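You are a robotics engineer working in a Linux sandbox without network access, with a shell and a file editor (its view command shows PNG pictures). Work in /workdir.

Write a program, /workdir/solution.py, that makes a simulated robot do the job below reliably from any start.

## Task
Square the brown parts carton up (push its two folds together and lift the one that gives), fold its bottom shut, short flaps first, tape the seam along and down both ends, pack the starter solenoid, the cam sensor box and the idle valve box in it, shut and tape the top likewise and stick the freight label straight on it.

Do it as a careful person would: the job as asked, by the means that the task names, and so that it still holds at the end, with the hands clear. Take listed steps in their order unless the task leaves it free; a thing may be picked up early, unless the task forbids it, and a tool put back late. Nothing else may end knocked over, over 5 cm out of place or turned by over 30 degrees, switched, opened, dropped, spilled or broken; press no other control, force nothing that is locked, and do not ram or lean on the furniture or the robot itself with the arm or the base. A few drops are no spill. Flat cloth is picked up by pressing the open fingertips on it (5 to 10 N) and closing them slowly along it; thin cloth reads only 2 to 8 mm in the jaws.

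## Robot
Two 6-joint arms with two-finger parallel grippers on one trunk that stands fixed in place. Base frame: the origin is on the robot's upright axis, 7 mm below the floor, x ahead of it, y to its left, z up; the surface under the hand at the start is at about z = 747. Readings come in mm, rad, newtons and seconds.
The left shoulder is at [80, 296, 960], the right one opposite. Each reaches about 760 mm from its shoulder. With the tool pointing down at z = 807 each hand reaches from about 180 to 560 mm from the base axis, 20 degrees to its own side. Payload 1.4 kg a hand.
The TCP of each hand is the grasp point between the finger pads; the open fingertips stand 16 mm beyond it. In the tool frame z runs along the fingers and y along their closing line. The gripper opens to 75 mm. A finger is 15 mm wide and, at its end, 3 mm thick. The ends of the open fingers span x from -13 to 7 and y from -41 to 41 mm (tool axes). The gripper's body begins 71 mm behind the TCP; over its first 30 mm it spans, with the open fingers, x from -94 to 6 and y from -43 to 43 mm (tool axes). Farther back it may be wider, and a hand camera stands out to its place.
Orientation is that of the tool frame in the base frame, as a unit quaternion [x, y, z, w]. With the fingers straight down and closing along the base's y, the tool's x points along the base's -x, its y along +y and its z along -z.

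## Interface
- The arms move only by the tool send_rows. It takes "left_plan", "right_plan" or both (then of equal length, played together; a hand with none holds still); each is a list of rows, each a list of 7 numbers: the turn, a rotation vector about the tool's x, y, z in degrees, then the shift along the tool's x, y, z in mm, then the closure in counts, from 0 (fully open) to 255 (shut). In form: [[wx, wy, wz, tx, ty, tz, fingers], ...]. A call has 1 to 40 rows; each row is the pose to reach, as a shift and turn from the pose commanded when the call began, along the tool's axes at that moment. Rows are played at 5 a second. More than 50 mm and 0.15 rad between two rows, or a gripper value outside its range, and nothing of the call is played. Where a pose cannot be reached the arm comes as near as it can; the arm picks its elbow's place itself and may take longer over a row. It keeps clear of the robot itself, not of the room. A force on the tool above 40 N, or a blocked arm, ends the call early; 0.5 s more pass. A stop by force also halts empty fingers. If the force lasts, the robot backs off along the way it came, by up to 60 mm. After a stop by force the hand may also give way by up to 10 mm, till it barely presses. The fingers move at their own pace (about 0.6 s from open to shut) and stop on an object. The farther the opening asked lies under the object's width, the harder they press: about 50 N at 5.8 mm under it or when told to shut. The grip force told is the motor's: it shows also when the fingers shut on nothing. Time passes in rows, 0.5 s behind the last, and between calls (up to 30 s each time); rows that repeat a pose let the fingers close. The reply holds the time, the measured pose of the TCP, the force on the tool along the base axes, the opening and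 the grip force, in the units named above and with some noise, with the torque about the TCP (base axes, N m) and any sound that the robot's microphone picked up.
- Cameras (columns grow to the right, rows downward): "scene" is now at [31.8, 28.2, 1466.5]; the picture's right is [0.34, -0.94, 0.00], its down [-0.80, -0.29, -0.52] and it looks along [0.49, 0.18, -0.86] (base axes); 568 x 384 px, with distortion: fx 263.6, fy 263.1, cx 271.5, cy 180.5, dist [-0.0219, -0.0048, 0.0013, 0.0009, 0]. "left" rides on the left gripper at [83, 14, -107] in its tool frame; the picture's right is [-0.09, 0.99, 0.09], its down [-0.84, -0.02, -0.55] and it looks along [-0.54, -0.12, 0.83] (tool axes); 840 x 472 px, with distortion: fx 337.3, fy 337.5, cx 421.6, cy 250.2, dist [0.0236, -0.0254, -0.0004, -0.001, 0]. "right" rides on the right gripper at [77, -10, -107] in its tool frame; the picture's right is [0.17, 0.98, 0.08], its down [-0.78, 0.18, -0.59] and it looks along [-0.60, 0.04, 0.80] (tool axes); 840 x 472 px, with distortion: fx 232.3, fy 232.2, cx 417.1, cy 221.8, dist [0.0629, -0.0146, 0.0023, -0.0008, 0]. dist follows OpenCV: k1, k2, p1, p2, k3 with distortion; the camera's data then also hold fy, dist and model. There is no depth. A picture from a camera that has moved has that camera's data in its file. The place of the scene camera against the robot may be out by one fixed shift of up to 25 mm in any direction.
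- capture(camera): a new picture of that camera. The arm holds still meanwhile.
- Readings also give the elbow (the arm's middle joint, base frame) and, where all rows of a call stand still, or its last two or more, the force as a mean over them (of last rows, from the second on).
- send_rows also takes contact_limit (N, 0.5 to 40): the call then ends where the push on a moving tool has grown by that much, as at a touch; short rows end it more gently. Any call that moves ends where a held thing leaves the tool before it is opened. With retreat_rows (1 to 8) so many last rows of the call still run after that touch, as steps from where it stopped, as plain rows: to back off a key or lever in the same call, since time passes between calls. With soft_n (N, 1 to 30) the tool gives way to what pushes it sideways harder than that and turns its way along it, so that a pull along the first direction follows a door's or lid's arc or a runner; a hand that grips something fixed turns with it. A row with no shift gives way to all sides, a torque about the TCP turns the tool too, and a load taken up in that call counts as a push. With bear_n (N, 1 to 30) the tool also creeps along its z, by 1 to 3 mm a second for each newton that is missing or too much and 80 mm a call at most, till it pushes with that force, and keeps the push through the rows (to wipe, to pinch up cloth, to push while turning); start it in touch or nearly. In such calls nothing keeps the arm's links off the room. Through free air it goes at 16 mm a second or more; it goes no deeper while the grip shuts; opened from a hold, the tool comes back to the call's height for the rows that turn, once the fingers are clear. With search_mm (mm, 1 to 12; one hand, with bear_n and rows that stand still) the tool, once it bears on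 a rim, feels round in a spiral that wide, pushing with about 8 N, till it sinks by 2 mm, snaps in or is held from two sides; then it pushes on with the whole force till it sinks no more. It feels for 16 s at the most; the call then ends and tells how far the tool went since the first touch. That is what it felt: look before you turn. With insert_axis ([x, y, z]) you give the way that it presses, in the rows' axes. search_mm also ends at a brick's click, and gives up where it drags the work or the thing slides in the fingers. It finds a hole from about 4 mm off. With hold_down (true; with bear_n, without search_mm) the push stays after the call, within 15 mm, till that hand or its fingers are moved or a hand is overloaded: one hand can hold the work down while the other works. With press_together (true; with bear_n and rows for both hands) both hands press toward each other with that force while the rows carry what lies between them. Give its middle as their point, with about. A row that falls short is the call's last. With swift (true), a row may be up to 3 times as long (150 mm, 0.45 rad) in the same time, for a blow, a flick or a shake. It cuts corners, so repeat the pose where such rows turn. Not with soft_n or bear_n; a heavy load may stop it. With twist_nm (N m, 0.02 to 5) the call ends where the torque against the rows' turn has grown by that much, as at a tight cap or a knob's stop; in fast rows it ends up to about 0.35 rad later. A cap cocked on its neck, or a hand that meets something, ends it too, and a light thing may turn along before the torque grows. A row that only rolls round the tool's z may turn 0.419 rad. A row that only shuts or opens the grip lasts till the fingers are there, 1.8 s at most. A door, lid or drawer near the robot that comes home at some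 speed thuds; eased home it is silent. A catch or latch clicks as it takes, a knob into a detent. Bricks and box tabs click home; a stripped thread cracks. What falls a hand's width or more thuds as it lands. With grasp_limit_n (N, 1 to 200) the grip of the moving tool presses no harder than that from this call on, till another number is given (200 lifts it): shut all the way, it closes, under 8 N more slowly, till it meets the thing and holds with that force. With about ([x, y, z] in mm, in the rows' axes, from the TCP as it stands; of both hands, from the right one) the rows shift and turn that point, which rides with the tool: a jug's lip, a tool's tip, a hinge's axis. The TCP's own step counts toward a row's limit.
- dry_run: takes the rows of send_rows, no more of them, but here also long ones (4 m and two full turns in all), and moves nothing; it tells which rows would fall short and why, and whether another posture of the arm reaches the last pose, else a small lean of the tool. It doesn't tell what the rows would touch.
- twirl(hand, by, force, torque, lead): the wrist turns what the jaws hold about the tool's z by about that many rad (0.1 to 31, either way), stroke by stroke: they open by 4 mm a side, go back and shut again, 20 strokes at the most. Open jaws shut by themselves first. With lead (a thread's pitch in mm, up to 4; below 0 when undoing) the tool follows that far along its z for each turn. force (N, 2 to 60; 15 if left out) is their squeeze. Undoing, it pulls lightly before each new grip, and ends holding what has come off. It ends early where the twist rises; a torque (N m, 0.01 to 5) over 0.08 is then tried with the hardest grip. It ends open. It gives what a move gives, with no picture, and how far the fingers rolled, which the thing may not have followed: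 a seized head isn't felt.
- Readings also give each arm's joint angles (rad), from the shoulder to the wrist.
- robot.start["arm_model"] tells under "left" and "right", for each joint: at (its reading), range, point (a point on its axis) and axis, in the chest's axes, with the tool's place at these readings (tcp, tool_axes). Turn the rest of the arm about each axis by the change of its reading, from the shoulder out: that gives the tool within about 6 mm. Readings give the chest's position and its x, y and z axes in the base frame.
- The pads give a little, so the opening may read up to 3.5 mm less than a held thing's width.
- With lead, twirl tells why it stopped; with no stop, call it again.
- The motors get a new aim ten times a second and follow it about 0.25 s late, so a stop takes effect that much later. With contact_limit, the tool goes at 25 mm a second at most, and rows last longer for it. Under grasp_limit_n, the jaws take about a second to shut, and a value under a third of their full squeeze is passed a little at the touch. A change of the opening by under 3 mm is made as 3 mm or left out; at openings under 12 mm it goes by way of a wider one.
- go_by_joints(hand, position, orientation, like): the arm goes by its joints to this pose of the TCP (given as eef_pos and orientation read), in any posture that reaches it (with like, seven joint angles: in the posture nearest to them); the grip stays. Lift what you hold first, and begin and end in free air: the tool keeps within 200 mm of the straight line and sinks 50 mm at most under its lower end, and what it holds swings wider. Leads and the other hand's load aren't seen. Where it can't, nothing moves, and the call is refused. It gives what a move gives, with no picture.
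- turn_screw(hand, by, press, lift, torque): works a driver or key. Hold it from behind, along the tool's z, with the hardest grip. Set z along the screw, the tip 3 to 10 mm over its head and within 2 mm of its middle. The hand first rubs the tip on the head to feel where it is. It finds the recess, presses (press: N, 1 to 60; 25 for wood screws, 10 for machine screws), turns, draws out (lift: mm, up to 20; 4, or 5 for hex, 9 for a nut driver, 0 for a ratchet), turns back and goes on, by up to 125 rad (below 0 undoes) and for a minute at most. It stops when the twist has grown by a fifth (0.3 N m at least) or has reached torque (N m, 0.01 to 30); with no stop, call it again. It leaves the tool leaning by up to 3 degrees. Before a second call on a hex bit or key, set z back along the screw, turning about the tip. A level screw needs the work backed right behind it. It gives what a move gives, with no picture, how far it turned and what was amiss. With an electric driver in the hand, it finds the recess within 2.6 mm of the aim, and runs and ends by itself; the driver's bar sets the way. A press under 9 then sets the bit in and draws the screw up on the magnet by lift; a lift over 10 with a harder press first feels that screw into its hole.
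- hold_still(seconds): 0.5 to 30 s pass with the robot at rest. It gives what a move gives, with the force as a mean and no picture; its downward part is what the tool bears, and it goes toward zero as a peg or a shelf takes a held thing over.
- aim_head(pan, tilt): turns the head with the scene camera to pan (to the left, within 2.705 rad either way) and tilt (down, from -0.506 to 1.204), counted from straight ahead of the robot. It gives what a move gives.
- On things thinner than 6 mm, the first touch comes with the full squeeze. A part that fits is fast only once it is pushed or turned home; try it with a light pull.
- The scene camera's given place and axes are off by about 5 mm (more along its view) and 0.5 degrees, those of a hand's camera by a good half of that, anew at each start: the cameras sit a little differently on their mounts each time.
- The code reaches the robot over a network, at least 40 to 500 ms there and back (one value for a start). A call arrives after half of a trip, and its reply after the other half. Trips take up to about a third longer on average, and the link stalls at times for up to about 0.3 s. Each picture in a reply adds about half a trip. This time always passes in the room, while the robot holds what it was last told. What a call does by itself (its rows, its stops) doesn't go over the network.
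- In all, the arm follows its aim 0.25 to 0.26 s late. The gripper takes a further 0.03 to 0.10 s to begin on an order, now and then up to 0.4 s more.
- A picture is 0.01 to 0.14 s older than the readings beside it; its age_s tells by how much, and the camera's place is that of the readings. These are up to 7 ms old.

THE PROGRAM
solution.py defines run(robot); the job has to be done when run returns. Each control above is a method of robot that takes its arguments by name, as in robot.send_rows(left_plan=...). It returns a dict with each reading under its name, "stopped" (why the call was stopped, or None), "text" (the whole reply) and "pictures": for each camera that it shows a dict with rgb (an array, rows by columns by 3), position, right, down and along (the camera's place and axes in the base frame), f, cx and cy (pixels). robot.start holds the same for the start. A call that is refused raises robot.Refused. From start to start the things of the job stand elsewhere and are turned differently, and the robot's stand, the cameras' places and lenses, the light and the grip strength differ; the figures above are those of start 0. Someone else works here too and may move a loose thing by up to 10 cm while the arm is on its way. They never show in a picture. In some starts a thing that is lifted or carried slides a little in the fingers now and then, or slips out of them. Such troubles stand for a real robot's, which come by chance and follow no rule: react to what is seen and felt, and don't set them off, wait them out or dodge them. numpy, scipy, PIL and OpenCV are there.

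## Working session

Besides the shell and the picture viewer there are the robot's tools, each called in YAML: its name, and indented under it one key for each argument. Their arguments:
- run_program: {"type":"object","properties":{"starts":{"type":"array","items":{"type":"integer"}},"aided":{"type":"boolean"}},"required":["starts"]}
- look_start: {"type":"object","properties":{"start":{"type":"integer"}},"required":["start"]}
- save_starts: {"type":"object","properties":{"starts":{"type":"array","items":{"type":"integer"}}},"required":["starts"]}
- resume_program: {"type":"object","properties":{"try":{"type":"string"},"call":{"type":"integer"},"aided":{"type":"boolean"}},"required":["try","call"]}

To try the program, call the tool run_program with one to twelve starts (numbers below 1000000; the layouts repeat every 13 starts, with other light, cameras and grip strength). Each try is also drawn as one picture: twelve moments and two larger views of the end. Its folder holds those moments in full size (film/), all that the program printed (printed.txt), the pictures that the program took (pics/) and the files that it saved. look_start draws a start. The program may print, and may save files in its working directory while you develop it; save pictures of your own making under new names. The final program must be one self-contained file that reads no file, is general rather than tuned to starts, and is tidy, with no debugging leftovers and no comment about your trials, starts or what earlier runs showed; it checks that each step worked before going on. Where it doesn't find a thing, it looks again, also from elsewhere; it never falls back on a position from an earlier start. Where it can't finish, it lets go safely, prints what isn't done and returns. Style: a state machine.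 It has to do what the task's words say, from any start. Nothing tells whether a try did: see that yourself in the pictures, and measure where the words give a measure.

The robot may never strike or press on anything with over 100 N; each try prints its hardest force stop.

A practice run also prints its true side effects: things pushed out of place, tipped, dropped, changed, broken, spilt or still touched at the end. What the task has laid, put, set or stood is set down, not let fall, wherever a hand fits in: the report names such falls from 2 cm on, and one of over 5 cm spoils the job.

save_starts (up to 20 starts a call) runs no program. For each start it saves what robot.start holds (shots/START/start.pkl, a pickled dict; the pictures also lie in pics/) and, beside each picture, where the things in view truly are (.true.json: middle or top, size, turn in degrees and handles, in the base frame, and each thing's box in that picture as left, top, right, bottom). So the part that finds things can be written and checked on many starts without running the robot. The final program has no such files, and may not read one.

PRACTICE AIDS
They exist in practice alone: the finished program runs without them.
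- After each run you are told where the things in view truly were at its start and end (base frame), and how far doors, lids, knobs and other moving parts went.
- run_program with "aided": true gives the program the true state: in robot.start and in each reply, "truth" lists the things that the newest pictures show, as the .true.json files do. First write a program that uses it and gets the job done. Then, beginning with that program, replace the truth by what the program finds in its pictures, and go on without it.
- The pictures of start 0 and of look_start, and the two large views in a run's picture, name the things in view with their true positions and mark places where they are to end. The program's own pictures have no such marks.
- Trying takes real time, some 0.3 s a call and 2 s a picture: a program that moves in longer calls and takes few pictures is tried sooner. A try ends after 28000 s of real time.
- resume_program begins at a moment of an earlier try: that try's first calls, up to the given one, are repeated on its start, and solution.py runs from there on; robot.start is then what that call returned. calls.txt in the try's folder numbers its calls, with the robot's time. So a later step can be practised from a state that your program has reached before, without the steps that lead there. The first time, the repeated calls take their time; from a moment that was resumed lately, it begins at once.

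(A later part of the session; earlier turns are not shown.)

```bash
cd /workdir && wc -l src/*.py && cat src/fold.py
```

```text
    99 src/calib.py
   471 src/find.py
   346 src/fold.py
   306 src/job.py
    70 src/label.py
   146 src/lib0.py
   116 src/model.py
   154 src/pack.py
   161 src/plan.py
   222 src/rig.py
   183 src/see.py
   367 src/tape.py
    81 src/top.py
    73 src/turn.py
    53 src/vis0.py
  2848 total
BOTTOM, TOP = 1, -1
SHORT_SIDES, LONG_SIDES = (0, 2), (1, 3)
# The angle between the walls, the push on the folds and how far the right fingers reach down past theirs.
PARTING = ((2, 4, 9), (6, 6, 10), (6, 22, 10), (10, 26, 10.5), (15, 26, 11), (22, 14, 12), (30, 9, 13.5), (45, 6, 16))
SQUARING = ((60, 5, 19), (75, 3, 27), (90, 3, 26), (100, 4, 24), (110, 4, 22))


def front_of(carton):
    """The x, y and yaw of the wall on which the carton lies."""
    return vec(*wall(carton.K, 3, carton.square)[:2, 3], heading(carton.K[:3, 0]))


def opened(rig, front, square):
    return Carton(lying(rig.table, *front, square), square)


def fold_push(rig, front, hand, angle, force=0.0, depth=20.0):
    """The axes of a hand's fingertips, and their push: the left stops one fold, the right lifts the one that gives."""
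    F = pose([*front[:2], rig.table], rot(UP, front[2])) @ pose(-LENGTH / 2 * X)
    u, v = F[:3, 0], F[:3, 1]
    stop, fold = apply(F, [-3, 0, 3]), apply(F, [LENGTH + WIDTH * cosd(angle) + 1, 0, WIDTH * sind(angle) + 3])
    across, depth = unit(fold - stop), min(depth, fold[2] - rig.table + 0.7)
    if hand == "left":
        return pose(stop, frame(rot(v, -np.clip(angle - 70, 33, 42)) @ -UP, -u)), 0.85 * force * (across @ u) * u - 4 * UP, stop
    R = frame(rot(v, -np.clip(0.35 * (angle - 30), 0, 25)) @ -UP, -u)
    return tip_at(fold, R, (0, 3 + 0.2 * depth, -depth)), -force * across, fold


def squaring_hold(rig, front, hand):
    """The tool's pose in its fingertips' axes, leaning along the fold as the arm needs it, and the room that leaves."""
    choices = [(aside, lean, roll) for aside in (0, -20, 20) for lean in range(-42, 43, 7) for roll in (0, 180)]
    tools = np.array([tip_at(aside * X, rot(Y, lean) @ rot(UP, roll), TIP) for aside, lean, roll in choices])
    frames = np.array([fold_push(rig, front, hand, angle)[0] for angle in (2, 2, 2, 60, 100, 140, 110)])
    frames[[0, 1, -1], :3, 3] += np.outer([70, 0, 25], UP) - np.outer([9, 9, 30], SIDE[hand] * rot(UP, front[2]) @ X)
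    ways = frames[None] @ tools[:, None]
    above = (moved(ways[:, 2], behind_tips()) @ vec(0, 0, 1, -1)).min(1) - frames[2, 2, 3]
    spare = np.minimum(leeway(rig, hand, ways, ("carton", "bench", "arm"), 0), np.minimum(4 * above, 22))
    best = np.argmax(spare - [0.15 * abs(aside) + 0.12 * abs(lean) for aside, lean, _ in choices])
    return tools[best], spare[best]


def squaring_rooms(rig, carton):
    """A function that yields the rooms for squaring up the flat carton somewhere else and standing it on end from there."""
    G, room = flap_pinches(Carton(np.eye(4), 86), BOTTOM)
    goals, start, clear = standing_places(rig), carton.K, min(footing(rig, carton.boxes()), 8)
    ends = {h: np.minimum(3 * room, np.max([pinch_room(rig, h, K, G) for K in goals], 0)) for h in HANDS}

    def rooms(there):
        front = front_of(there)
        yield min(footing(rig, opened(rig, front, angle).boxes()) for angle in (2, 120, 140)) + 5
        yield footing(rig, carton.boxes(blend(start, there.K, 0.5))) - clear + 14
        yield min(on_bench(rig, *apply(there.K, reach * X)[:2]) - least for reach, least in ((-195, 20), (0, 55), (195, -30)))
        for hand in HANDS:
            yield squaring_hold(rig, front, hand)[1]
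        yield max(np.minimum(end[end > 8], pinch_room(rig, h, lying(rig.table, *front, 86), G[end > 8])).max(initial=-50)
                  for h, end in ends.items()) - 4

    return rooms


def square_up(rig, carton, vigour):
    """Pushes the carton's two folds together, and on past square so that it stays open."""
    front, start = front_of(carton), np.clip(carton.square - 15, 2, 45)
    u, holds = rot(UP, front[2]) @ X, {h: squaring_hold(rig, front, h)[0] for h in HANDS}

    def keys(hand, stages):
        return [pushing(T @ holds[hand], *push) for T, *push in (fold_push(rig, front, hand, *stage) for stage in stages)]

    first = {h: pose(-9 * SIDE[h] * u) @ keys(h, [(start, 0)])[0][0] for h in HANDS}
    front[:2] -= 9 * u[:2]
    travel(rig, "left", pose(70 * UP) @ first["left"], SHUT, rest=0)
    reach_for_carton(rig, "right", pose(70 * UP) @ first["right"], SHUT)
    rig.move(rest=0, **{h: pose(14 * UP) @ T for h, T in first.items()})
    rig.move(speed=35, left=[first["left"], pushing(first["left"], -3 * UP)], right=first["right"])
    parting = [(angle, vigour * force, depth) for angle, force, depth in PARTING if angle >= start]
    rig.move(speed=80, **{h: keys(h, parting) for h in HANDS})
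    if np.linalg.norm(apply(rig.tool("left"), TIP) - apply(rig.tool("right"), TIP)) > LENGTH + WIDTH - 12:
        rig.move(speed=80, **{h: keys(h, [(22, 4, 12), (6, 0, 10)]) for h in HANDS})
        raise Failed("the carton's folds have not given")
    rig.move(speed=80, **{h: keys(h, SQUARING) for h in HANDS})
    carton.become(rig, opened(rig, front, SQUARING[-1][0]))
    rig.move(rest=0, left=pose(25 * (UP - u)) @ rig.aim("left"))
    park(rig, "left")
    rig.move(speed=65, rest=15, right=keys("right", ((125, 4), (140, 4))))
    rig.move(speed=80, right=keys("right", [(angle, 0) for angle in range(140, 60, -15)]))
    carton.become(rig, opened(rig, front, 86))


def drag_plan(rig, carton, goal):
    """The room, and each hand's way, for sliding the carton by its upper face, the fingertips clear of a tape."""
    top = corners(carton.boxes())[:, 2].max() - 3
    ends = [pose([*K[:2, 3], top], rot(UP, heading(K[:3, 0]))) for K in (carton.K, goal)]
    level = np.array([pose(lift * UP) @ blend(*ends, s) for s, lift in ((0, 35), (0, 0), (0.5, 0), (1, 0), (1, 35))])
    width = 126 if abs(carton.K[2, 2]) > 0.5 else 60
    spots = patch(0, 0, 0, 320, 160, 80) if carton.square < 45 else patch(0, 0, 0, 190, width, 95)
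    R = attitudes(-UP, 45, 15, 30)
    tools = tip_at(spots[:, None], R, TIP).reshape(-1, 4, 4)
    ways, firsts, spots = level[None] @ tools[:, None], len(R) * np.arange(len(spots)), np.repeat(spots, len(R), 0)
    upright = np.minimum(4 * (moved(tools, behind_tips()) @ vec(0, 0, 1, -1)).min(1) + 6, -55 * tools[:, 2, 2] - 30)
    spare = {hand: np.minimum(leeway(rig, hand, ways, ("carton", "arm", "bench"), 0), upright) for hand in HANDS}
    a, b = ((np.argsort(-spare[hand].reshape(-1, len(R)), 1)[:, :5] + firsts[:, None]).ravel() for hand in HANDS)
    right = swept(rig, "right", ways[b, 1:4], 0)
    gap = np.array([ball_gap(left, right).min(1) for left in swept(rig, "left", ways[a, 1:4], 0)])
    span = np.linalg.norm(spots[a, None] - spots[b], axis=2) - 0.3 * np.linalg.norm(spots[a, None] + spots[b], axis=2)
    room = np.minimum(np.minimum(spare["left"][a, None], spare["right"][b]), np.minimum(gap - 20, span / 8 - 6))
    i, j = np.unravel_index(room.argmax(), room.shape)
    return room.max(), {"left": ways[a[i]], "right": ways[b[j]]}


def drag(rig, carton, goal, down=5.0):
    """Slides the carton over the bench, as far toward the goal as the hands reach."""
    for share in (1, 0.6, 0.3):
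        K = blend(carton.K, goal, share)
        room, ways = drag_plan(rig, carton, K)
        if room > 3:
            break
    else:
        raise Failed("the carton's top is out of reach")
    keys = {}
    for hand, (_, *way, _) in ways.items():
        run = apply(way[-1], TIP) - apply(way[0], TIP)
        force = 0.36 * down * run / max(np.linalg.norm(run), 8) - down * UP
        keys[hand] = [way[0], pushing(way[0], -down * UP)] + [pushing(T, force, apply(T, TIP)) for T in way]
    travel(rig, "left", ways["left"][0], SHUT, rest=0)
    reach_for_carton(rig, "right", ways["right"][0], SHUT)
    rig.move(speed=80, rest=2, **keys)
    rig.move(speed=80, **{hand: list(way[-2:]) for hand, way in ways.items()})
    carton.become(rig, carton.at(K))


def flap_pinches(carton, end, sides=range(4)):
    """Tool poses, in the carton's axes, that pinch a flap by its free edge, and the room that each leaves."""
    G = np.array([hinge(np.eye(4), side, end, carton.square) @ turn(Y, -carton.flaps(end)[side])
                  @ pose([0, s * ((WIDTH, LENGTH)[side % 2] / 2 - 34), FLAP - 14], rot(X, lean) @ frame(-UP, face * X))
                  for side in sides for s in np.linspace(-1, 1, 7) for lean in range(-60, 61, 10) for face in (1, -1)])
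    room = box_gap(moved(np.stack([G, G @ BACK], 1), hand_balls(40)), carton.boxes(np.eye(4))).min(1)
    return G[room > 3], room[room > 3]


def pinch_room(rig, hand, K, G):
    return leeway(rig, hand, np.stack([K @ G @ BACK, K @ G, pose(45 * UP) @ K @ G], 1), ("carton", "arm"), 40)


def pinch(rig, hand, T):
    reach_for_carton(rig, hand, T @ BACK, closure(40))
    rig.move(speed=80, **{hand: T})
    rig.grip(**{hand: SHUT})
    if not 1.2 < rig.opening(hand) < 9:
        raise Failed("the fingers missed a flap")


def unpinch(rig, hand, width):
    if rig.arms[hand].load.any():
        rig.move(**{hand: rig.aim(hand)})
    rig.grip(**{hand: closure(width)})
    rig.move(**{hand: rig.aim(hand) @ BACK})


def standing_places(rig):
    """Poses of the carton standing bottom up, clear of the things."""
    def at(x, y, yaw):
        return pose([x, y, rig.table + HEIGHT / 2 + FLAP], rot(UP, yaw))

    def rooms(place):
        return footing(rig, carton_boxes(at(*place))) - 15, on_bench(rig, *place[:2]) - 110

    return [at(*roomiest(places_round(vec(440, -110, yaw), (0, 15, 30), (0, -20, -40), 0), rooms, 15)[0])
            for yaw in (90, 105, 120, 135)]


def carry_plan(rig, carton, goals):
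    """The room, the hand, the handiest of the goals and the pinch on an unfolded bottom flap that gets the carton there."""
    G, room = flap_pinches(carton, BOTTOM, np.flatnonzero(carton.bottom < 15))
    plans = []
    for hand in HANDS:
        first = np.minimum(pinch_room(rig, hand, carton.K, G), 3 * room)
        for goal in goals:
            both = np.minimum(first, pinch_room(rig, hand, goal, G))
            plans.append((both.max(), hand, goal, G[np.argmax(both)]))
    return max(plans, key=lambda plan: plan[0])


def carry(rig, carton, *goals):
    """Lifts the carton by a flap and sets it down at one of the goals."""
    room, hand, goal, G = carry_plan(rig, carton, goals)
    if room <= 0:
        raise Failed("no flap of the carton is within reach")
    arm, up = rig.arms[hand], pose((25 if carton.K[2, 2] > 0.5 else 45) * UP)
    pinch(rig, hand, carton.K @ G)
    arm.take(outline_balls(carton.boxes(inv(G)), 5.0), seat=carton.K @ G)
    rig.move(**{hand: up @ carton.K @ G})
    travel(rig, hand, up @ goal @ G, skip=("carton",))
    rig.move(speed=60, rest=2, **{hand: goal @ G})
    arm.take()
    carton.become(rig, carton.at(goal))
    unpinch(rig, hand, 40)


def without_flap(carton, end, side):
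    angles = [None if s == side else a for s, a in enumerate(carton.flaps(end))]
    return carton_boxes(carton.K, *((angles, carton.top) if end == BOTTOM else (carton.bottom, angles)))


def rest_angle(fold):
    """The angle to which a flap springs back."""
    return 0.6 * fold - 6


def crease_ways(carton, end, side, angles):
    """Tool poses that pinch a flap, twist the carton square and fold the flap through those angles; their room."""
    half = (WIDTH / 2 - 44, LENGTH / 2 - 19)[side % 2]
    places = np.array([pose([0, s, FLAP - 12], rot(X, lean) @ frame(-UP, face * X)) for face in (1, -1)
                       for s in np.linspace(-half, half, 7) for lean in range(-90, 91, 10)])
    start = carton.flaps(end)[side]
    stages = [(carton.square, start)] + [(89, max(angle, start)) for angle in angles]
    ways = np.array([hinge(carton.K, side, end, w) @ turn(Y, -a) for w, a in stages])[None] @ places[:, None]
    own = box_gap(moved(ways[:, 1:], hand_balls(14)), without_flap(carton, end, side)).min(1)
    return ways, np.minimum(own, box_gap(moved(ways[:, 0], hand_balls(40)), carton.boxes()))


def bend_plan(rig, carton, end, side):
    """The room, the hand, the angle and the way for breaking a flap's crease."""
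    best = (-np.inf,)
    for fold in ((54, 46), (78, 70, 62))[side % 2]:
        ways, own = crease_ways(carton, end, side, np.linspace(0, fold, 4))
        for hand in HANDS:
            spare = np.minimum(leeway(rig, hand, ways, ("carton", "arm"), 14), 3 * own)
            spare = np.minimum(spare, 100 * rig.margin(hand, ways[:, [0, 3]] @ BACK).min(1) + 8)
            best = max(best, (spare.max(), hand, fold, ways[np.argmax(spare)]), key=lambda b: b[0])
        if best[0] > 12:
            break
    return best


def steady(rig, carton, end, sides, hand, other_balls, spread=0.0):
    """Holds the carton down by one of these unfolded flaps and draws that outward by `spread`, clear of the other
    arm's balls. False if there is no room."""
    G, room = flap_pinches(carton, end, sides)
    room = np.minimum(pinch_room(rig, hand, carton.K, G), np.minimum(3 * room, 25))
    G, room = carton.K @ G[room > 0], room[room > 0]
    room = np.minimum(room, [ball_gap(balls, other_balls.reshape(-1, 4)) - 20 for balls in swept(rig, hand, G, 40)])
    if room.max(initial=0) < 3:
        return False
    T = G[np.argmax(room - 0.03 * np.linalg.norm((G - carton.K)[:, :2, 3], axis=1))]
    outward = T[:3, 1] * np.sign(T[:3, 1] @ (T - carton.K)[:3, 3])
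    pinch(rig, hand, T)
    rig.move(speed=80, rest=0, **{hand: pushing(pose(spread * outward) @ T, -6 * UP)})
    return True


def bend(rig, carton, end, side, neighbour=None):
    """Pinches a flap, twists the carton square by it, and breaks its crease. A neighbour is held out of its way."""
    room, hand, fold, way = bend_plan(rig, carton, end, side)
    if room <= 0:
        raise Failed("a flap is out of reach")
    helped = neighbour and steady(rig, carton, end, [neighbour], OTHER[hand], swept(rig, hand, way, 40), 9)
    pinch(rig, hand, way[0])
    press = (2.8, 5.0)[side % 2]
    rig.move(speed=90, rest=2, **{hand: [pushing(T, -share * press * UP, carton.K[:3, 3])
                                         for T, share in zip(way[1:], (0.35, 0.75, 0.95, 1))]})
    jammed = apart(rig.tool(hand), way[-1]) > 45 or rig.opening(hand) > 15
    rig.move(speed=120, **{hand: list(way[:1:-1]) if jammed else [way[3], blend(way[2], way[3], 0.6)]})
    carton.square = max(carton.square, 88.0)
    carton.become(rig, carton.folded(end, side, 18 if jammed else rest_angle(fold)))
    unpinch(rig, hand, 20)
    if helped:
        unpinch(rig, OTHER[hand], 40)
    if jammed:
        raise Failed("something keeps a flap from folding")


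def tuck(rig, carton, side, reach=48.0):
    """Pushes a bent short bottom flap down with one open finger; the jaws then over-fold it, so that it stays."""
    H, start = hinge(carton.K, side, BOTTOM, carton.square), carton.bottom[side]
    angles = np.r_[start - 22, np.linspace(start, 135, 7)]
    tips = np.array([apply(turn(Y, -a), [3, 0, reach]) for a in angles])
    tips = np.vstack([tips[0] + 45 * UP, tips])
    R = np.array([rot(X, lean) @ frame(-UP, face * X) for lean in range(-30, 31, 6) for face in (1, -1)])
    tools = np.concatenate([tip_at(s * Y + 39 * X, R, TIP) for s in range(-50, 51, 10)])
    ways = H @ pose(tips)[None] @ tools[:, None]
    own = box_gap(moved(ways, hand_balls(75)), without_flap(carton, BOTTOM, side)).min(1)
    hand, way = handiest(rig, ways, 75, 3 * own, "a short flap is out of reach", [[8 * SIDE[h] * H[1, 0]] for h in HANDS])
    in_the_way = [[side + 1]] * int(carton.square < 85)
    steadied = any(steady(rig, carton, BOTTOM, sides, OTHER[hand], swept(rig, hand, way[::2], 75))
                   for sides in (*in_the_way, np.flatnonzero(carton.bottom < 15)))
    reach_for_carton(rig, hand, way[0], OPEN)
    rig.move(speed=70, rest=2, **{hand: [pushing(T, -np.interp(a - start, (0, 30), (0, 5)) * UP, apply(H, tip))
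                                         for T, a, tip in zip(way[1:], angles, tips[1:])]})
    for width in (55, 38, 24):
        depth = math.sqrt(reach ** 2 - min(width - 7, 34) ** 2)
        T = pose(H[:3, :3] @ (vec(3 - width / 2, 0, -depth) - tips[-1] - 39 * X)) @ way[-1]
        with suppress(Slipped):
            rig.move(speed=60, rest=2, grips={hand: closure(width)}, **{hand: pushing(T, -3 * UP)})
    resisted = (rig.tool(hand) - T)[2, 3] > -2.5
    rig.grip(rows=2, **{hand: closure(62)})
    rig.move(speed=70, grips={hand: OPEN}, **{hand: [way[-1], way[-3], pose(70 * UP) @ way[-3]]})
    if resisted:
        carton.become(rig, carton.folded(BOTTOM, side, rest_angle(157)))
    park(rig, hand)
    if steadied:
        unpinch(rig, OTHER[hand], 40)
    if not resisted:
        raise Failed("a short flap has not gone in")


def ridge_tools(yaws, point=RIDGE, pitch=47):
    """Tool poses that lay the sloped edge of the shut fingers about level along these headings, a point of it at the origin."""
    return np.array([tip_at(np.zeros(3), rot(UP, yaw) @ rot(X, lean) @ rot(Y, pitch) @ frame(-UP, Y), point)
                     for yaw in yaws for lean in range(-30, 31, 10)])


def press_shut(rig, carton, end, side):
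    """Lays the fingers' edge on the edge of a bent long flap and presses it shut, which leaves it half shut."""
    H, start = hinge(carton.K, side, end), carton.flaps(end)[side]
    angles = np.linspace(start, 90, 5)
    edges = np.array([apply(turn(Y, -a), [2, 0, FLAP]) for a in angles])
    edges = np.vstack([edges[0] + 30 * UP, edges, edges[1] + 45 * UP])
    tools = np.concatenate([pose(along * Y) @ ridge_tools([yaw], vec(-5, 0, 16) - vec(16, 0, 17) / cosd(yaw), 34)
                            for along in range(-60, 61, 20) for yaw in range(-48, 49, 12)])
    hand, (above, *way, away) = handiest(rig, H @ pose(edges)[None] @ tools[:, None], 0.0, 22, "a long flap is out of reach",
                                         -0.05 * np.abs(tools[:, 1, 3]) - 12 * np.abs(tools[:, 1, 2]))
    reach_for_carton(rig, hand, above, SHUT)
    rig.move(speed=70, rest=2, **{hand: [pushing(T, -press * UP, apply(H, edge)) for T, edge, press in zip(way, edges[1:], (1, 4, 6.5, 8, 9))]})
    shut = (rig.tool(hand) - way[-1])[2, 3] < 22
    rig.move(speed=90, **{hand: [way[-1], way[2], away]})
    if not shut:
        raise Failed("a long flap does not shut")
    carton.become(rig, carton.folded(end, side, rest_angle(89)))


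def push_down(rig, carton, end, side, fold=114, reach=56, press=4):
    """Pushes a bent short flap down on to the parts with the shut fingertips."""
    H, start = hinge(carton.K, side, end), carton.flaps(end)[side]
    angles, direction = np.r_[start - 24, np.linspace(start, fold, 6)], unit(-UP - 0.3 * H[:3, 0])
    tips = pose([apply(H @ turn(Y, -a), [2, 0, reach]) for a in angles])
    ways = tips[None] @ tip_at(np.zeros(3), attitudes(direction, 40, 10, 20), TIP)[:, None]
    own = np.min([box_gap(moved(ways[:, k], behind_tips()), carton.folded(end, side, max(a, start)).boxes())
                  for k, a in enumerate(angles)], 0)
    ways = np.concatenate([pose(40 * UP) @ ways[:, :1], ways, pose(60 * UP) @ ways[:, 2:3]], 1)
    hand, (above, *way, away) = handiest(rig, ways, 0.0, np.minimum(3 * own + 6, 25), "a flap is out of reach",
                                         5 * ways[:, 0, :3, 2] @ direction)
    reach_for_carton(rig, hand, above, SHUT)
    rig.move(speed=70, rest=2, **{hand: [pushing(T, -np.interp(a - start, (0, 30), (0, press)) * UP)
                                         for T, a in zip(way, angles)]})
    rig.move(speed=90, **{hand: [way[-1], way[-3], away]})
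    carton.become(rig, carton.folded(end, side, rest_angle(fold)))
```

```bash
cd /workdir && cat src/plan.py
```

```text
OTHER = {"left": "right", "right": "left"}
ASIDE = (rot(UP, np.arange(0, 360, 2))[:, None] @ rot(Y, (0, 15, 30, 50)) @ X).reshape(-1, 3).T


def fixtures(table):
    """The bench, the robot's own shelf and mast, and the room on the left in which the rack stands, as boxes."""
    return {"bench": [(pose([600, 0, table - 100]), (1200, 2400, 200))],
            "robot": [(pose([-50, 0, 800]), (400, 824, 204)), (pose([-20, 0, 1200]), (140, 140, 700))],
            "rack": [(pose([0, 760, 1000]), (960, 400, 2000)), (pose([0, 660, 1000]), (270, 400, 2000))]}


def tool_balls(arm, width=None):
    return np.vstack([hand_balls(75 * (1 - arm.grip / 255) if width is None else width), arm.held])


def clearance(rig, hand, q, skip=(), width=None):
    """How far the arm, at each of the postures q, stays from the room and from the other arm."""
    arm, other = rig.arms[hand], rig.arms[OTHER[hand]]
    balls = arm_balls(arm, q, tool_balls(arm, width))
    gap = box_gap(balls, [box for name, boxes in rig.room.items() if name not in skip for box in boxes])
    if "arm" in skip:
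        return gap
    return np.minimum(gap, ball_gap(balls, arm_balls(other, rig.joints(other.hand), tool_balls(other))))


def leeway(rig, hand, ways, skip=(), width=None):
    """For each way (a series of tool poses) the least room to spare: mm of clearance, or 0.01 rad in a joint."""
    q, margin = rig.arms[hand].joints(ways)
    for posture in rig.arms[hand].shunned:
        margin = np.minimum(margin, 3 * np.abs(q - posture).max(-1) - 0.3)
    spare = 100 * margin.min(-1)
    good = np.flatnonzero(spare > 0)
    for part in np.array_split(good, 1 + len(good) * q.shape[1] // 1500):
        if len(part):
            spare[part] = np.minimum(spare[part], clearance(rig, hand, q[part], skip, width).min(-1))
    return spare


def handiest(rig, ways, width, room, complaint, liking=0.0, hands=HANDS, skip=("carton", "arm")):
    """The hand and the way that leave most room, no way counting for more than its own `room`."""
    spare = np.array([np.minimum(leeway(rig, hand, ways, skip, width), room) for hand in hands])
    if spare.max() <= 0:
        raise Failed(complaint)
    hand, way = np.unravel_index(np.argmax(np.where(spare > 0, spare + liking, -1e9)), spare.shape)
    return hands[hand], ways[way]


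def swept(rig, hand, ways, width):
    """The balls of an arm along each of these ways."""
    return arm_balls(rig.arms[hand], rig.arms[hand].joints(ways)[0], hand_balls(width))


def route(rig, hand, goal, skip, width):
    """Postures that lead the arm to `goal` clear of the room: straight if it can, else by one or two detours."""
    start, chance = rig.joints(hand), np.random.default_rng(0)
    ends = clearance(rig, hand, np.array([start, goal]), skip, width)

    def clear(q, berth):
        wanted = np.minimum(ends[0] - 3 + berth * np.abs(q - start).max(1), ends[1] - 3 + berth * np.abs(q - goal).max(1))
        return clearance(rig, hand, q, skip, width) >= np.minimum(wanted, berth)

    def free(a, b, berth):
        q = np.linspace(a, b, 8 + int(25 * np.abs(b - a).max()))
        return clear(q[3::5], berth).all() and clear(q, berth).all()

    def length(*way):
        return np.linalg.norm(np.diff([start, *way, goal], axis=0), axis=1).sum()

    for berth, count in ((22, 150), (20, 500), (14, 500), (8, 800)):
        if free(start, goal, berth):
            return [goal]
        stops = start + chance.choice([0, 0.3, 0.5, 0.7, 1, 0, 1], (count, 1)) * (goal - start)
        stops += chance.uniform(0.1, 0.8, (count, 1)) * (0.6 * chance.normal(size=(count, 6)) - vec(0, 1, 0, 0, 0, 0))
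        stops = np.clip(stops, JOINT_LO + 0.15, JOINT_HI - 0.15)
        firsts, lasts = [], []
        for q in sorted(stops[clear(stops, berth)], key=length):
            first, last = free(start, q, berth), free(q, goal, berth)
            if first and last:
                return [q, goal]
            firsts, lasts = firsts + [q] * int(first), lasts + [q] * int(last)
        pairs = [(a, b) for a in firsts for b in lasts]
        for a, b in sorted((pairs[k] for k in chance.permutation(len(pairs))[:600]), key=lambda pair: length(*pair)):
            if free(a, b, berth):
                return [a, b, goal]
    raise Failed(f"the {hand} arm finds no clear way")


def travel(rig, hand, goal, grip=None, skip=(), rest=1):
    """Takes a hand through free air to a tool pose or a posture."""
    arm = rig.arms[hand]
    if goal.ndim == 2:
        goal, margin = arm.joints(goal)
        if margin < -0.03:
            raise Failed(f"a pose is out of the {hand} hand's reach")
    grip = arm.grip if grip is None else grip
    way = route(rig, hand, goal, skip, 75 * (1 - grip / 255))
    rig.swing(rest=rest, grips={hand: grip}, **{hand: way})


def descend(rig, hand, T):
    """Lowers an open hand on to a thing."""
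    rig.move(speed=55, rest=2, **{hand: [pose(45 * UP) @ T, T]})
    if (rig.tool(hand) - T)[2, 3] > 14:
        rig.arms[hand].shun(T)
        rig.move(**{hand: pose(60 * UP) @ T})
        raise Failed(f"something is in the {hand} hand's way")


def park(rig, *hands):
    for hand in hands or HANDS:
        if np.abs(rig.joints(hand) - PARK[hand]).max() > 0.1:
            travel(rig, hand, PARK[hand])
        if rig.arms[hand].adrift:
            rig.anchor(hand)


def footing(rig, boxes, skip=("carton",)):
    """How far these boxes, as one body, stay beside or above everything on the bench."""
    own = (corners(boxes) @ ASIDE).max(0)
    return min(((corners([box]) @ ASIDE).min(0) - own).max()
               for name, others in rig.room.items() if name not in ("bench", *skip) for box in others)


def roomiest(choices, rooms, enough):
    """The first choice for which all that rooms(choice) yields is enough, or else the best; and its room."""
    best = (-np.inf, None)
    for choice in choices:
        least = np.inf
        for room in rooms(choice):
            least = min(least, room)
            if least <= best[0]:
                break
        else:
            best = (least, choice)
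        if best[0] >= enough:
            break
    return best[1], best[0]


def places_round(middle, *offsets):
    """All sums of a middle (x, y, yaw) and its three lists of offsets, the nearest first."""
    steps = np.stack(np.meshgrid(*offsets), -1).reshape(-1, 3)
    return middle + steps[np.argsort(np.linalg.norm(steps * [1, 1, 2.5], axis=1), kind="stable")]


def attitudes(direction, spread, step=12.0, rolls=20):
    """Tool attitudes, at every roll, whose fingers point within `spread` degrees of a direction."""
    R = frame(direction, np.cross(direction, [0.31, 0.17, 0.9]) + 1e-3 * Y)
    leans = [rot(rot(UP, a) @ X, lean) for lean in np.arange(0, spread + 1e-6, step)
             for a in np.linspace(0, 360, max(1, round(360 * sind(lean) / step)), endpoint=False)]
    return (R @ np.array(leans)[:, None] @ rot(UP, np.arange(0, 360, rolls))).reshape(-1, 3, 3)


def back_off(rig, hand):
    """Draws a hand out of wherever it is, by the first way that the arm can go."""
    T, homeward = rig.tool(hand), unit((fk(hand, PARK[hand]) - rig.tool(hand))[:3, 3])
    for first in (-45 * T[:3, 2], 30 * UP, 30 * homeward):
        for then in (50 * UP, 25 * UP + 25 * homeward, 0 * UP):
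            way = np.array([T, pose(first) @ T, pose(first + then) @ T])
            if rig.margin(hand, way).min() > -0.02 and first[2] > -5:
                return rig.move(speed=80, **{hand: list(way)})
```

```bash
cd /workdir && cat src/job.py
```

```text
class Job:
    """The state machine. A state does one step, checks it, and is entered again after a trouble."""
    STEPS = {"calibrate": "finding the arms' and the cameras' errors",
             "find_things": "finding the things",
             "make_room": "making room round the carton",
             "square": "squaring the carton up",
             "stand": "standing the carton bottom up",
             "fold_bottom_short": "folding the short bottom flaps",
             "fold_bottom_long": "folding the long bottom flaps",
             "tape_bottom": "taping the bottom",
             "turn_over": "turning the carton over",
             "pack": "packing the parts",
             "fold_top_short": "folding the short top flaps",
             "fold_top_long": "folding the long top flaps",
             "tape_top": "taping the top",
             "stick_label": "sticking the label on",
             "put_gun_back": "putting the tape gun back"}
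    TRIES = 6

    def __init__(self, robot):
        self.rig, self.troubles = Rig(robot), (Failed, robot.Refused)
        self.state, self.tries = "calibrate", 0
        self.gun, self.feeder, self.parts, self.packed = Gun(), Feeder(), new_parts(), []
        self.carton = self.before = self.gun_home = self.taped = self.label = None
        self.bottom_brightness = -np.inf

    def look(self, *others):
        return relook(self.rig, self.carton, *others)

    def work(self, action, *args):
        """Does something to the carton, and makes sure by a look that it has taken."""
        self.before = self.carton.at(self.carton.K)
        action(self.rig, self.carton, *args)
        if self.look(self.before):
            raise Failed("the carton looks as it did before")

    def settle(self, move, rooms, poses, enough=12):
        """Moves the carton, in as many goes as it takes, to one of the poses at which rooms(carton) are wide."""
        for go in range(6):
            room = min(rooms(self.carton))
            if room > enough:
                return
            goal, best = roomiest(poses, lambda K: rooms(self.carton.at(K)), 16)
            if room > max(min(best - 2, enough) - 2 * go, 0):
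                return
            move(self.rig, self.carton, goal)
            self.look()
        raise Failed("the carton does not come to where the hands can work on it")

    def poses_round(self, middle, *offsets):
        return [self.carton.placed(*place) for place in places_round(vec(*middle), *offsets)]

    def calibrate(self):
        self.rig.swing(**PARK)
        self.rig.robot.aim_head(pan=-0.1, tilt=1.05)
        calibrate(self.rig)
        self.rig.room = fixtures(self.rig.table)
        return "find_things"

    def find_things(self):
        rig = self.rig
        sight = survey(rig)
        seek(rig, Leaflet(), *sight)
        if not seek(rig, self.gun, *sight):
            find(rig, self.gun)
        self.carton, self.gun_home = find_flat_carton(rig, *sight), self.gun.P
        for thing in (self.feeder, *self.parts[::-1]):
            if not seek(rig, thing, *sight):
                find(rig, thing)
        return "make_room"

    def make_room(self):
        rig, gun = self.rig, self.gun
        right_gun(rig, gun)
        stand = gun_stand(rig, gun)
        for _ in range(5):
            if apart(gun.P, stand) > 30:
                move_gun(rig, gun, stand)
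        park(rig)
        for part in self.parts:
            if box_gap(moved(part.P, part.balls()), self.carton.boxes()) < 30:
                restage(rig, part, part.grasp(0, 0))
        self.look()
        return "square"

    def look_at_walls(self):
        self.look(*[opened(self.rig, front_of(self.carton), angle) for angle in (2, 25, 45, 65, 86)])

    def square(self):
        rig, carton = self.rig, self.carton
        if self.tries:
            self.look_at_walls()
        if carton.square < 10:
            shifts = places_round(np.zeros(3), range(-100, 101, 20), range(-140, 101, 20), range(-40, 41, 8))
            self.settle(drag, squaring_rooms(rig, carton), [carton.shifted(*shift) for shift in shifts])
        if carton.square < 70:
            square_up(rig, carton, 1 + 0.06 * (self.tries % 3))
            self.look_at_walls()
        if carton.square < 70:
            raise Failed("the carton has not stayed open")
        return "stand"

    def stand(self):
        rig, carton = self.rig, self.carton
        if carton.K[2, 2] < 0.5:
            goals, clear = standing_places(rig), min(footing(rig, carton.boxes()) - 5, 0)
            self.settle(drag, lambda there: (footing(rig, there.boxes()) - clear, carry_plan(rig, there, goals)[0]),
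                        [carton.K @ pose(along * UP) for along in (-40, 40, -70, 70, -100)], 0)
            self.work(carry, *goals)
        return "fold_bottom_short"

    def bend_short(self, end, side):
        """After a trouble, one long flap or the other is held out of the short one's way."""
        if self.carton.flaps(end)[side] < 15:
            self.work(bend, end, side, LONG_SIDES[self.tries % 2] if self.tries else None)

    def fold_bottom_short(self):
        for side in SHORT_SIDES:
            goals = standing_places(self.rig)
            if min(apart(self.carton.K, goal) for goal in goals) > 90:
                self.work(carry, *goals)
            self.bend_short(BOTTOM, side)
            if self.carton.bottom[side] < 70:
                self.work(tuck, side)
        return "fold_bottom_long"

    def ready_for_tape(self, end, move, enough=12):
        poses = self.poses_round((480, -105, 144), range(-60, 61, 20), range(-60, 61, 20), range(-8, 9, 4))
        self.settle(move, lambda there: taping_rooms(self.rig, there, end), poses, enough)

    def fold_long(self, end, move):
        for side in sorted(LONG_SIDES, key=lambda side: -self.carton.flaps(end)[side]):
            if self.carton.flaps(end).min() < 15:
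                self.ready_for_tape(end, move)
            if self.carton.flaps(end)[side] < 15:
                self.work(bend, end, side)
            press_shut(self.rig, self.carton, end, side)
            self.look()

    def fold_bottom_long(self):
        self.fold_long(BOTTOM, carry)
        return "tape_bottom"

    def tape(self, end):
        rig, gun, carton = self.rig, self.gun, self.carton
        ready_gun(rig, gun)
        if self.taped != end:
            self.ready_for_tape(end, tow if carton.flaps(end).min() < 60 else drag, 3)
            self.before = carton.at(carton.K)
            G = tape(rig, carton, gun, end)
            self.taped = end
            travel(rig, "right", pose(50 * UP) @ gun.P @ G)
            lay_gun(rig, gun, gun.P, G)
        self.look()
        if carton.flaps(end).min() < 60 or seam_gapes(rig, carton):
            carton.flaps(end)[1::2], self.taped = rest_angle(89), None
            raise Failed("the tape does not hold the flaps shut")

    def tape_bottom(self):
        self.tape(BOTTOM)
        return "turn_over"

    def stands_open(self):
        """The carton's outline is the same both ways up, but its inside is much darker than its taped bottom."""
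        rig, carton = self.rig, self.carton
        if abs(carton.K[2, 2]) < 0.5:
            return False
        brightness = upper_brightness(rig, carton)
        self.bottom_brightness = max(self.bottom_brightness, brightness)
        if (brightness < self.bottom_brightness - 0.5) != (carton.K[2, 2] < 0):
            carton.become(rig, carton.at(carton.K @ pose(-FLAP * UP) @ turn(Y, 180)))
        return carton.K[2, 2] < 0

    def turn_over(self):
        rig, carton = self.rig, self.carton
        if self.stands_open():
            return "pack"
        if carton.K[2, 2] > 0.5:
            poses = self.poses_round((395, -75, -5), range(-40, 21, 20), range(-80, 41, 20), (-10, 0, 10))
            self.settle(drag, lambda there: rolling_rooms(rig, there, self.parts), poses)
        Ks, ways, room = roll_choices(rig, carton)
        if room <= 0:
            raise Failed("the hands have no room to turn the carton over")
        self.before = carton.at(Ks[len(Ks) // 2 * (carton.K[2, 2] > 0.5)])
        roll_over(rig, carton, Ks, ways)
        self.look(self.before)
        if not self.stands_open():
            raise Failed("the carton has slipped from the fingers")
        return "pack"

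    def pack(self):
        rig = self.rig
        if len(self.packed) == len(self.parts):
            return "fold_top_short"
        part = self.parts[len(self.packed)]
        if part.lost:
            find(rig, part)
        poses = self.poses_round((395, -75, -5), range(-40, 21, 20), range(-60, 41, 20), (-10, 0, 10))
        self.settle(tow, lambda there: packing_rooms(rig, there, self.parts[len(self.packed):]), poses, 5 + 3 * self.tries)

        def plan(takes):
            return way_in(rig, self.carton, part, self.packed, takes)

        G, way, room = plan(lambda G: pick_room(rig, part, part.P, G)[0])
        if pick_room(rig, part, part.P, G[None])[0][0] < 12 or room < 4:
            wanted, _, best = plan(lambda G: np.full(len(G), 99))
            if pick_room(rig, part, part.P, wanted[None])[0][0] < 12:
                restage(rig, part, wanted)
                G, way, room = plan(lambda G: pick_room(rig, part, part.P, G)[0])
        if room < -6:
            raise Failed(f"the {part.name} has no way into the carton")
        put_in(rig, self.carton, part, G, way)
        self.packed.append(part)
        self.look()
        return "pack"

    def fold_top_short(self):
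        rig, carton = self.rig, self.carton
        if carton.top[1::2].max() < 15:
            poses = self.poses_round((445, -105, -75), range(-40, 41, 20), range(-60, 41, 20), (-10, 0, 5))
            self.settle(tow, lambda there: latching_rooms(rig, there), poses)
            for side in SHORT_SIDES:
                self.bend_short(TOP, side)
                if carton.top[side] < 45:
                    self.work(push_down, TOP, side)
            self.work(latch)
        return "fold_top_long"

    def fold_top_long(self):
        self.fold_long(TOP, tow)
        return "tape_top"

    def tape_top(self):
        self.tape(TOP)
        return "stick_label"

    def stick_label(self):
        if self.label is None:
            if self.tries:
                find(self.rig, self.feeder)
            self.label = lay_label(self.rig, self.carton, self.feeder)
        self.look()
        rub_label(self.rig, self.label)
        self.look()
        return "put_gun_back"

    def put_gun_back(self):
        rig, gun = self.rig, self.gun
        right_gun(rig, gun)
        for _ in range(5):
            if apart(gun.P, self.gun_home) > 30:
                move_gun(rig, gun, self.gun_home)
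        park(rig)
        find(rig, gun)
        if np.linalg.norm((gun.P - self.gun_home)[:3, 3]) > 30 or apart(gun.P, self.gun_home) > 90:
            raise Failed("the tape gun does not lie as it did")
        return "done"

    def withdraw(self):
        """Sets down what the hands hold, lets go, and parks the arms."""
        rig = self.rig
        rig.grip(rows=6, **{hand: arm.grip for hand, arm in rig.arms.items()})
        for hand, arm in rig.arms.items():
            if arm.seat is not None and rig.opening(hand) > 1.2:
                seat = arm.seat
                if apart(rig.tool(hand), seat) > 70:
                    travel(rig, hand, pose(45 * UP) @ seat, skip=("carton",) * (arm.weight == 0))
                rig.move(speed=60, rest=2, **{hand: seat})
            arm.take()
            if np.abs(rig.joints(hand) - PARK[hand]).max() > 0.1:
                rig.grip(options={"grasp_limit_n": 200}, **{hand: closure(rig.opening(hand) + 20)})
                back_off(rig, hand)
            for thing in rig.things.values():
                if thing.name not in rig.room and hand == thing.hand:
                    thing.lay(rig, thing.P)
                    thing.lost = True
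            park(rig, hand)

    def step(self):
        """Runs the present state once. False when it has failed too often."""
        try:
            if self.tries and self.carton is not None:
                self.withdraw()
                self.look(*[self.before] * (self.before is not None))
            self.state, self.tries, self.before = getattr(self, self.state)(), 0, None
        except self.troubles as trouble:
            print(f"Trouble in {self.STEPS[self.state]}: {trouble}.")
            self.tries += 1
        return self.tries < self.TRIES

    def run(self):
        while self.state != "done":
            if not self.step():
                return self.give_up()
        print("The carton is packed, taped and labelled.")

    def give_up(self):
        try:
            self.withdraw()
        except self.troubles as trouble:
            print(f"The hands could not be drawn clear: {trouble}.")
        print("Not done: " + ", ".join(list(self.STEPS.values())[list(self.STEPS).index(self.state):]) + ".")


def run(robot):
    Job(robot).run()
```

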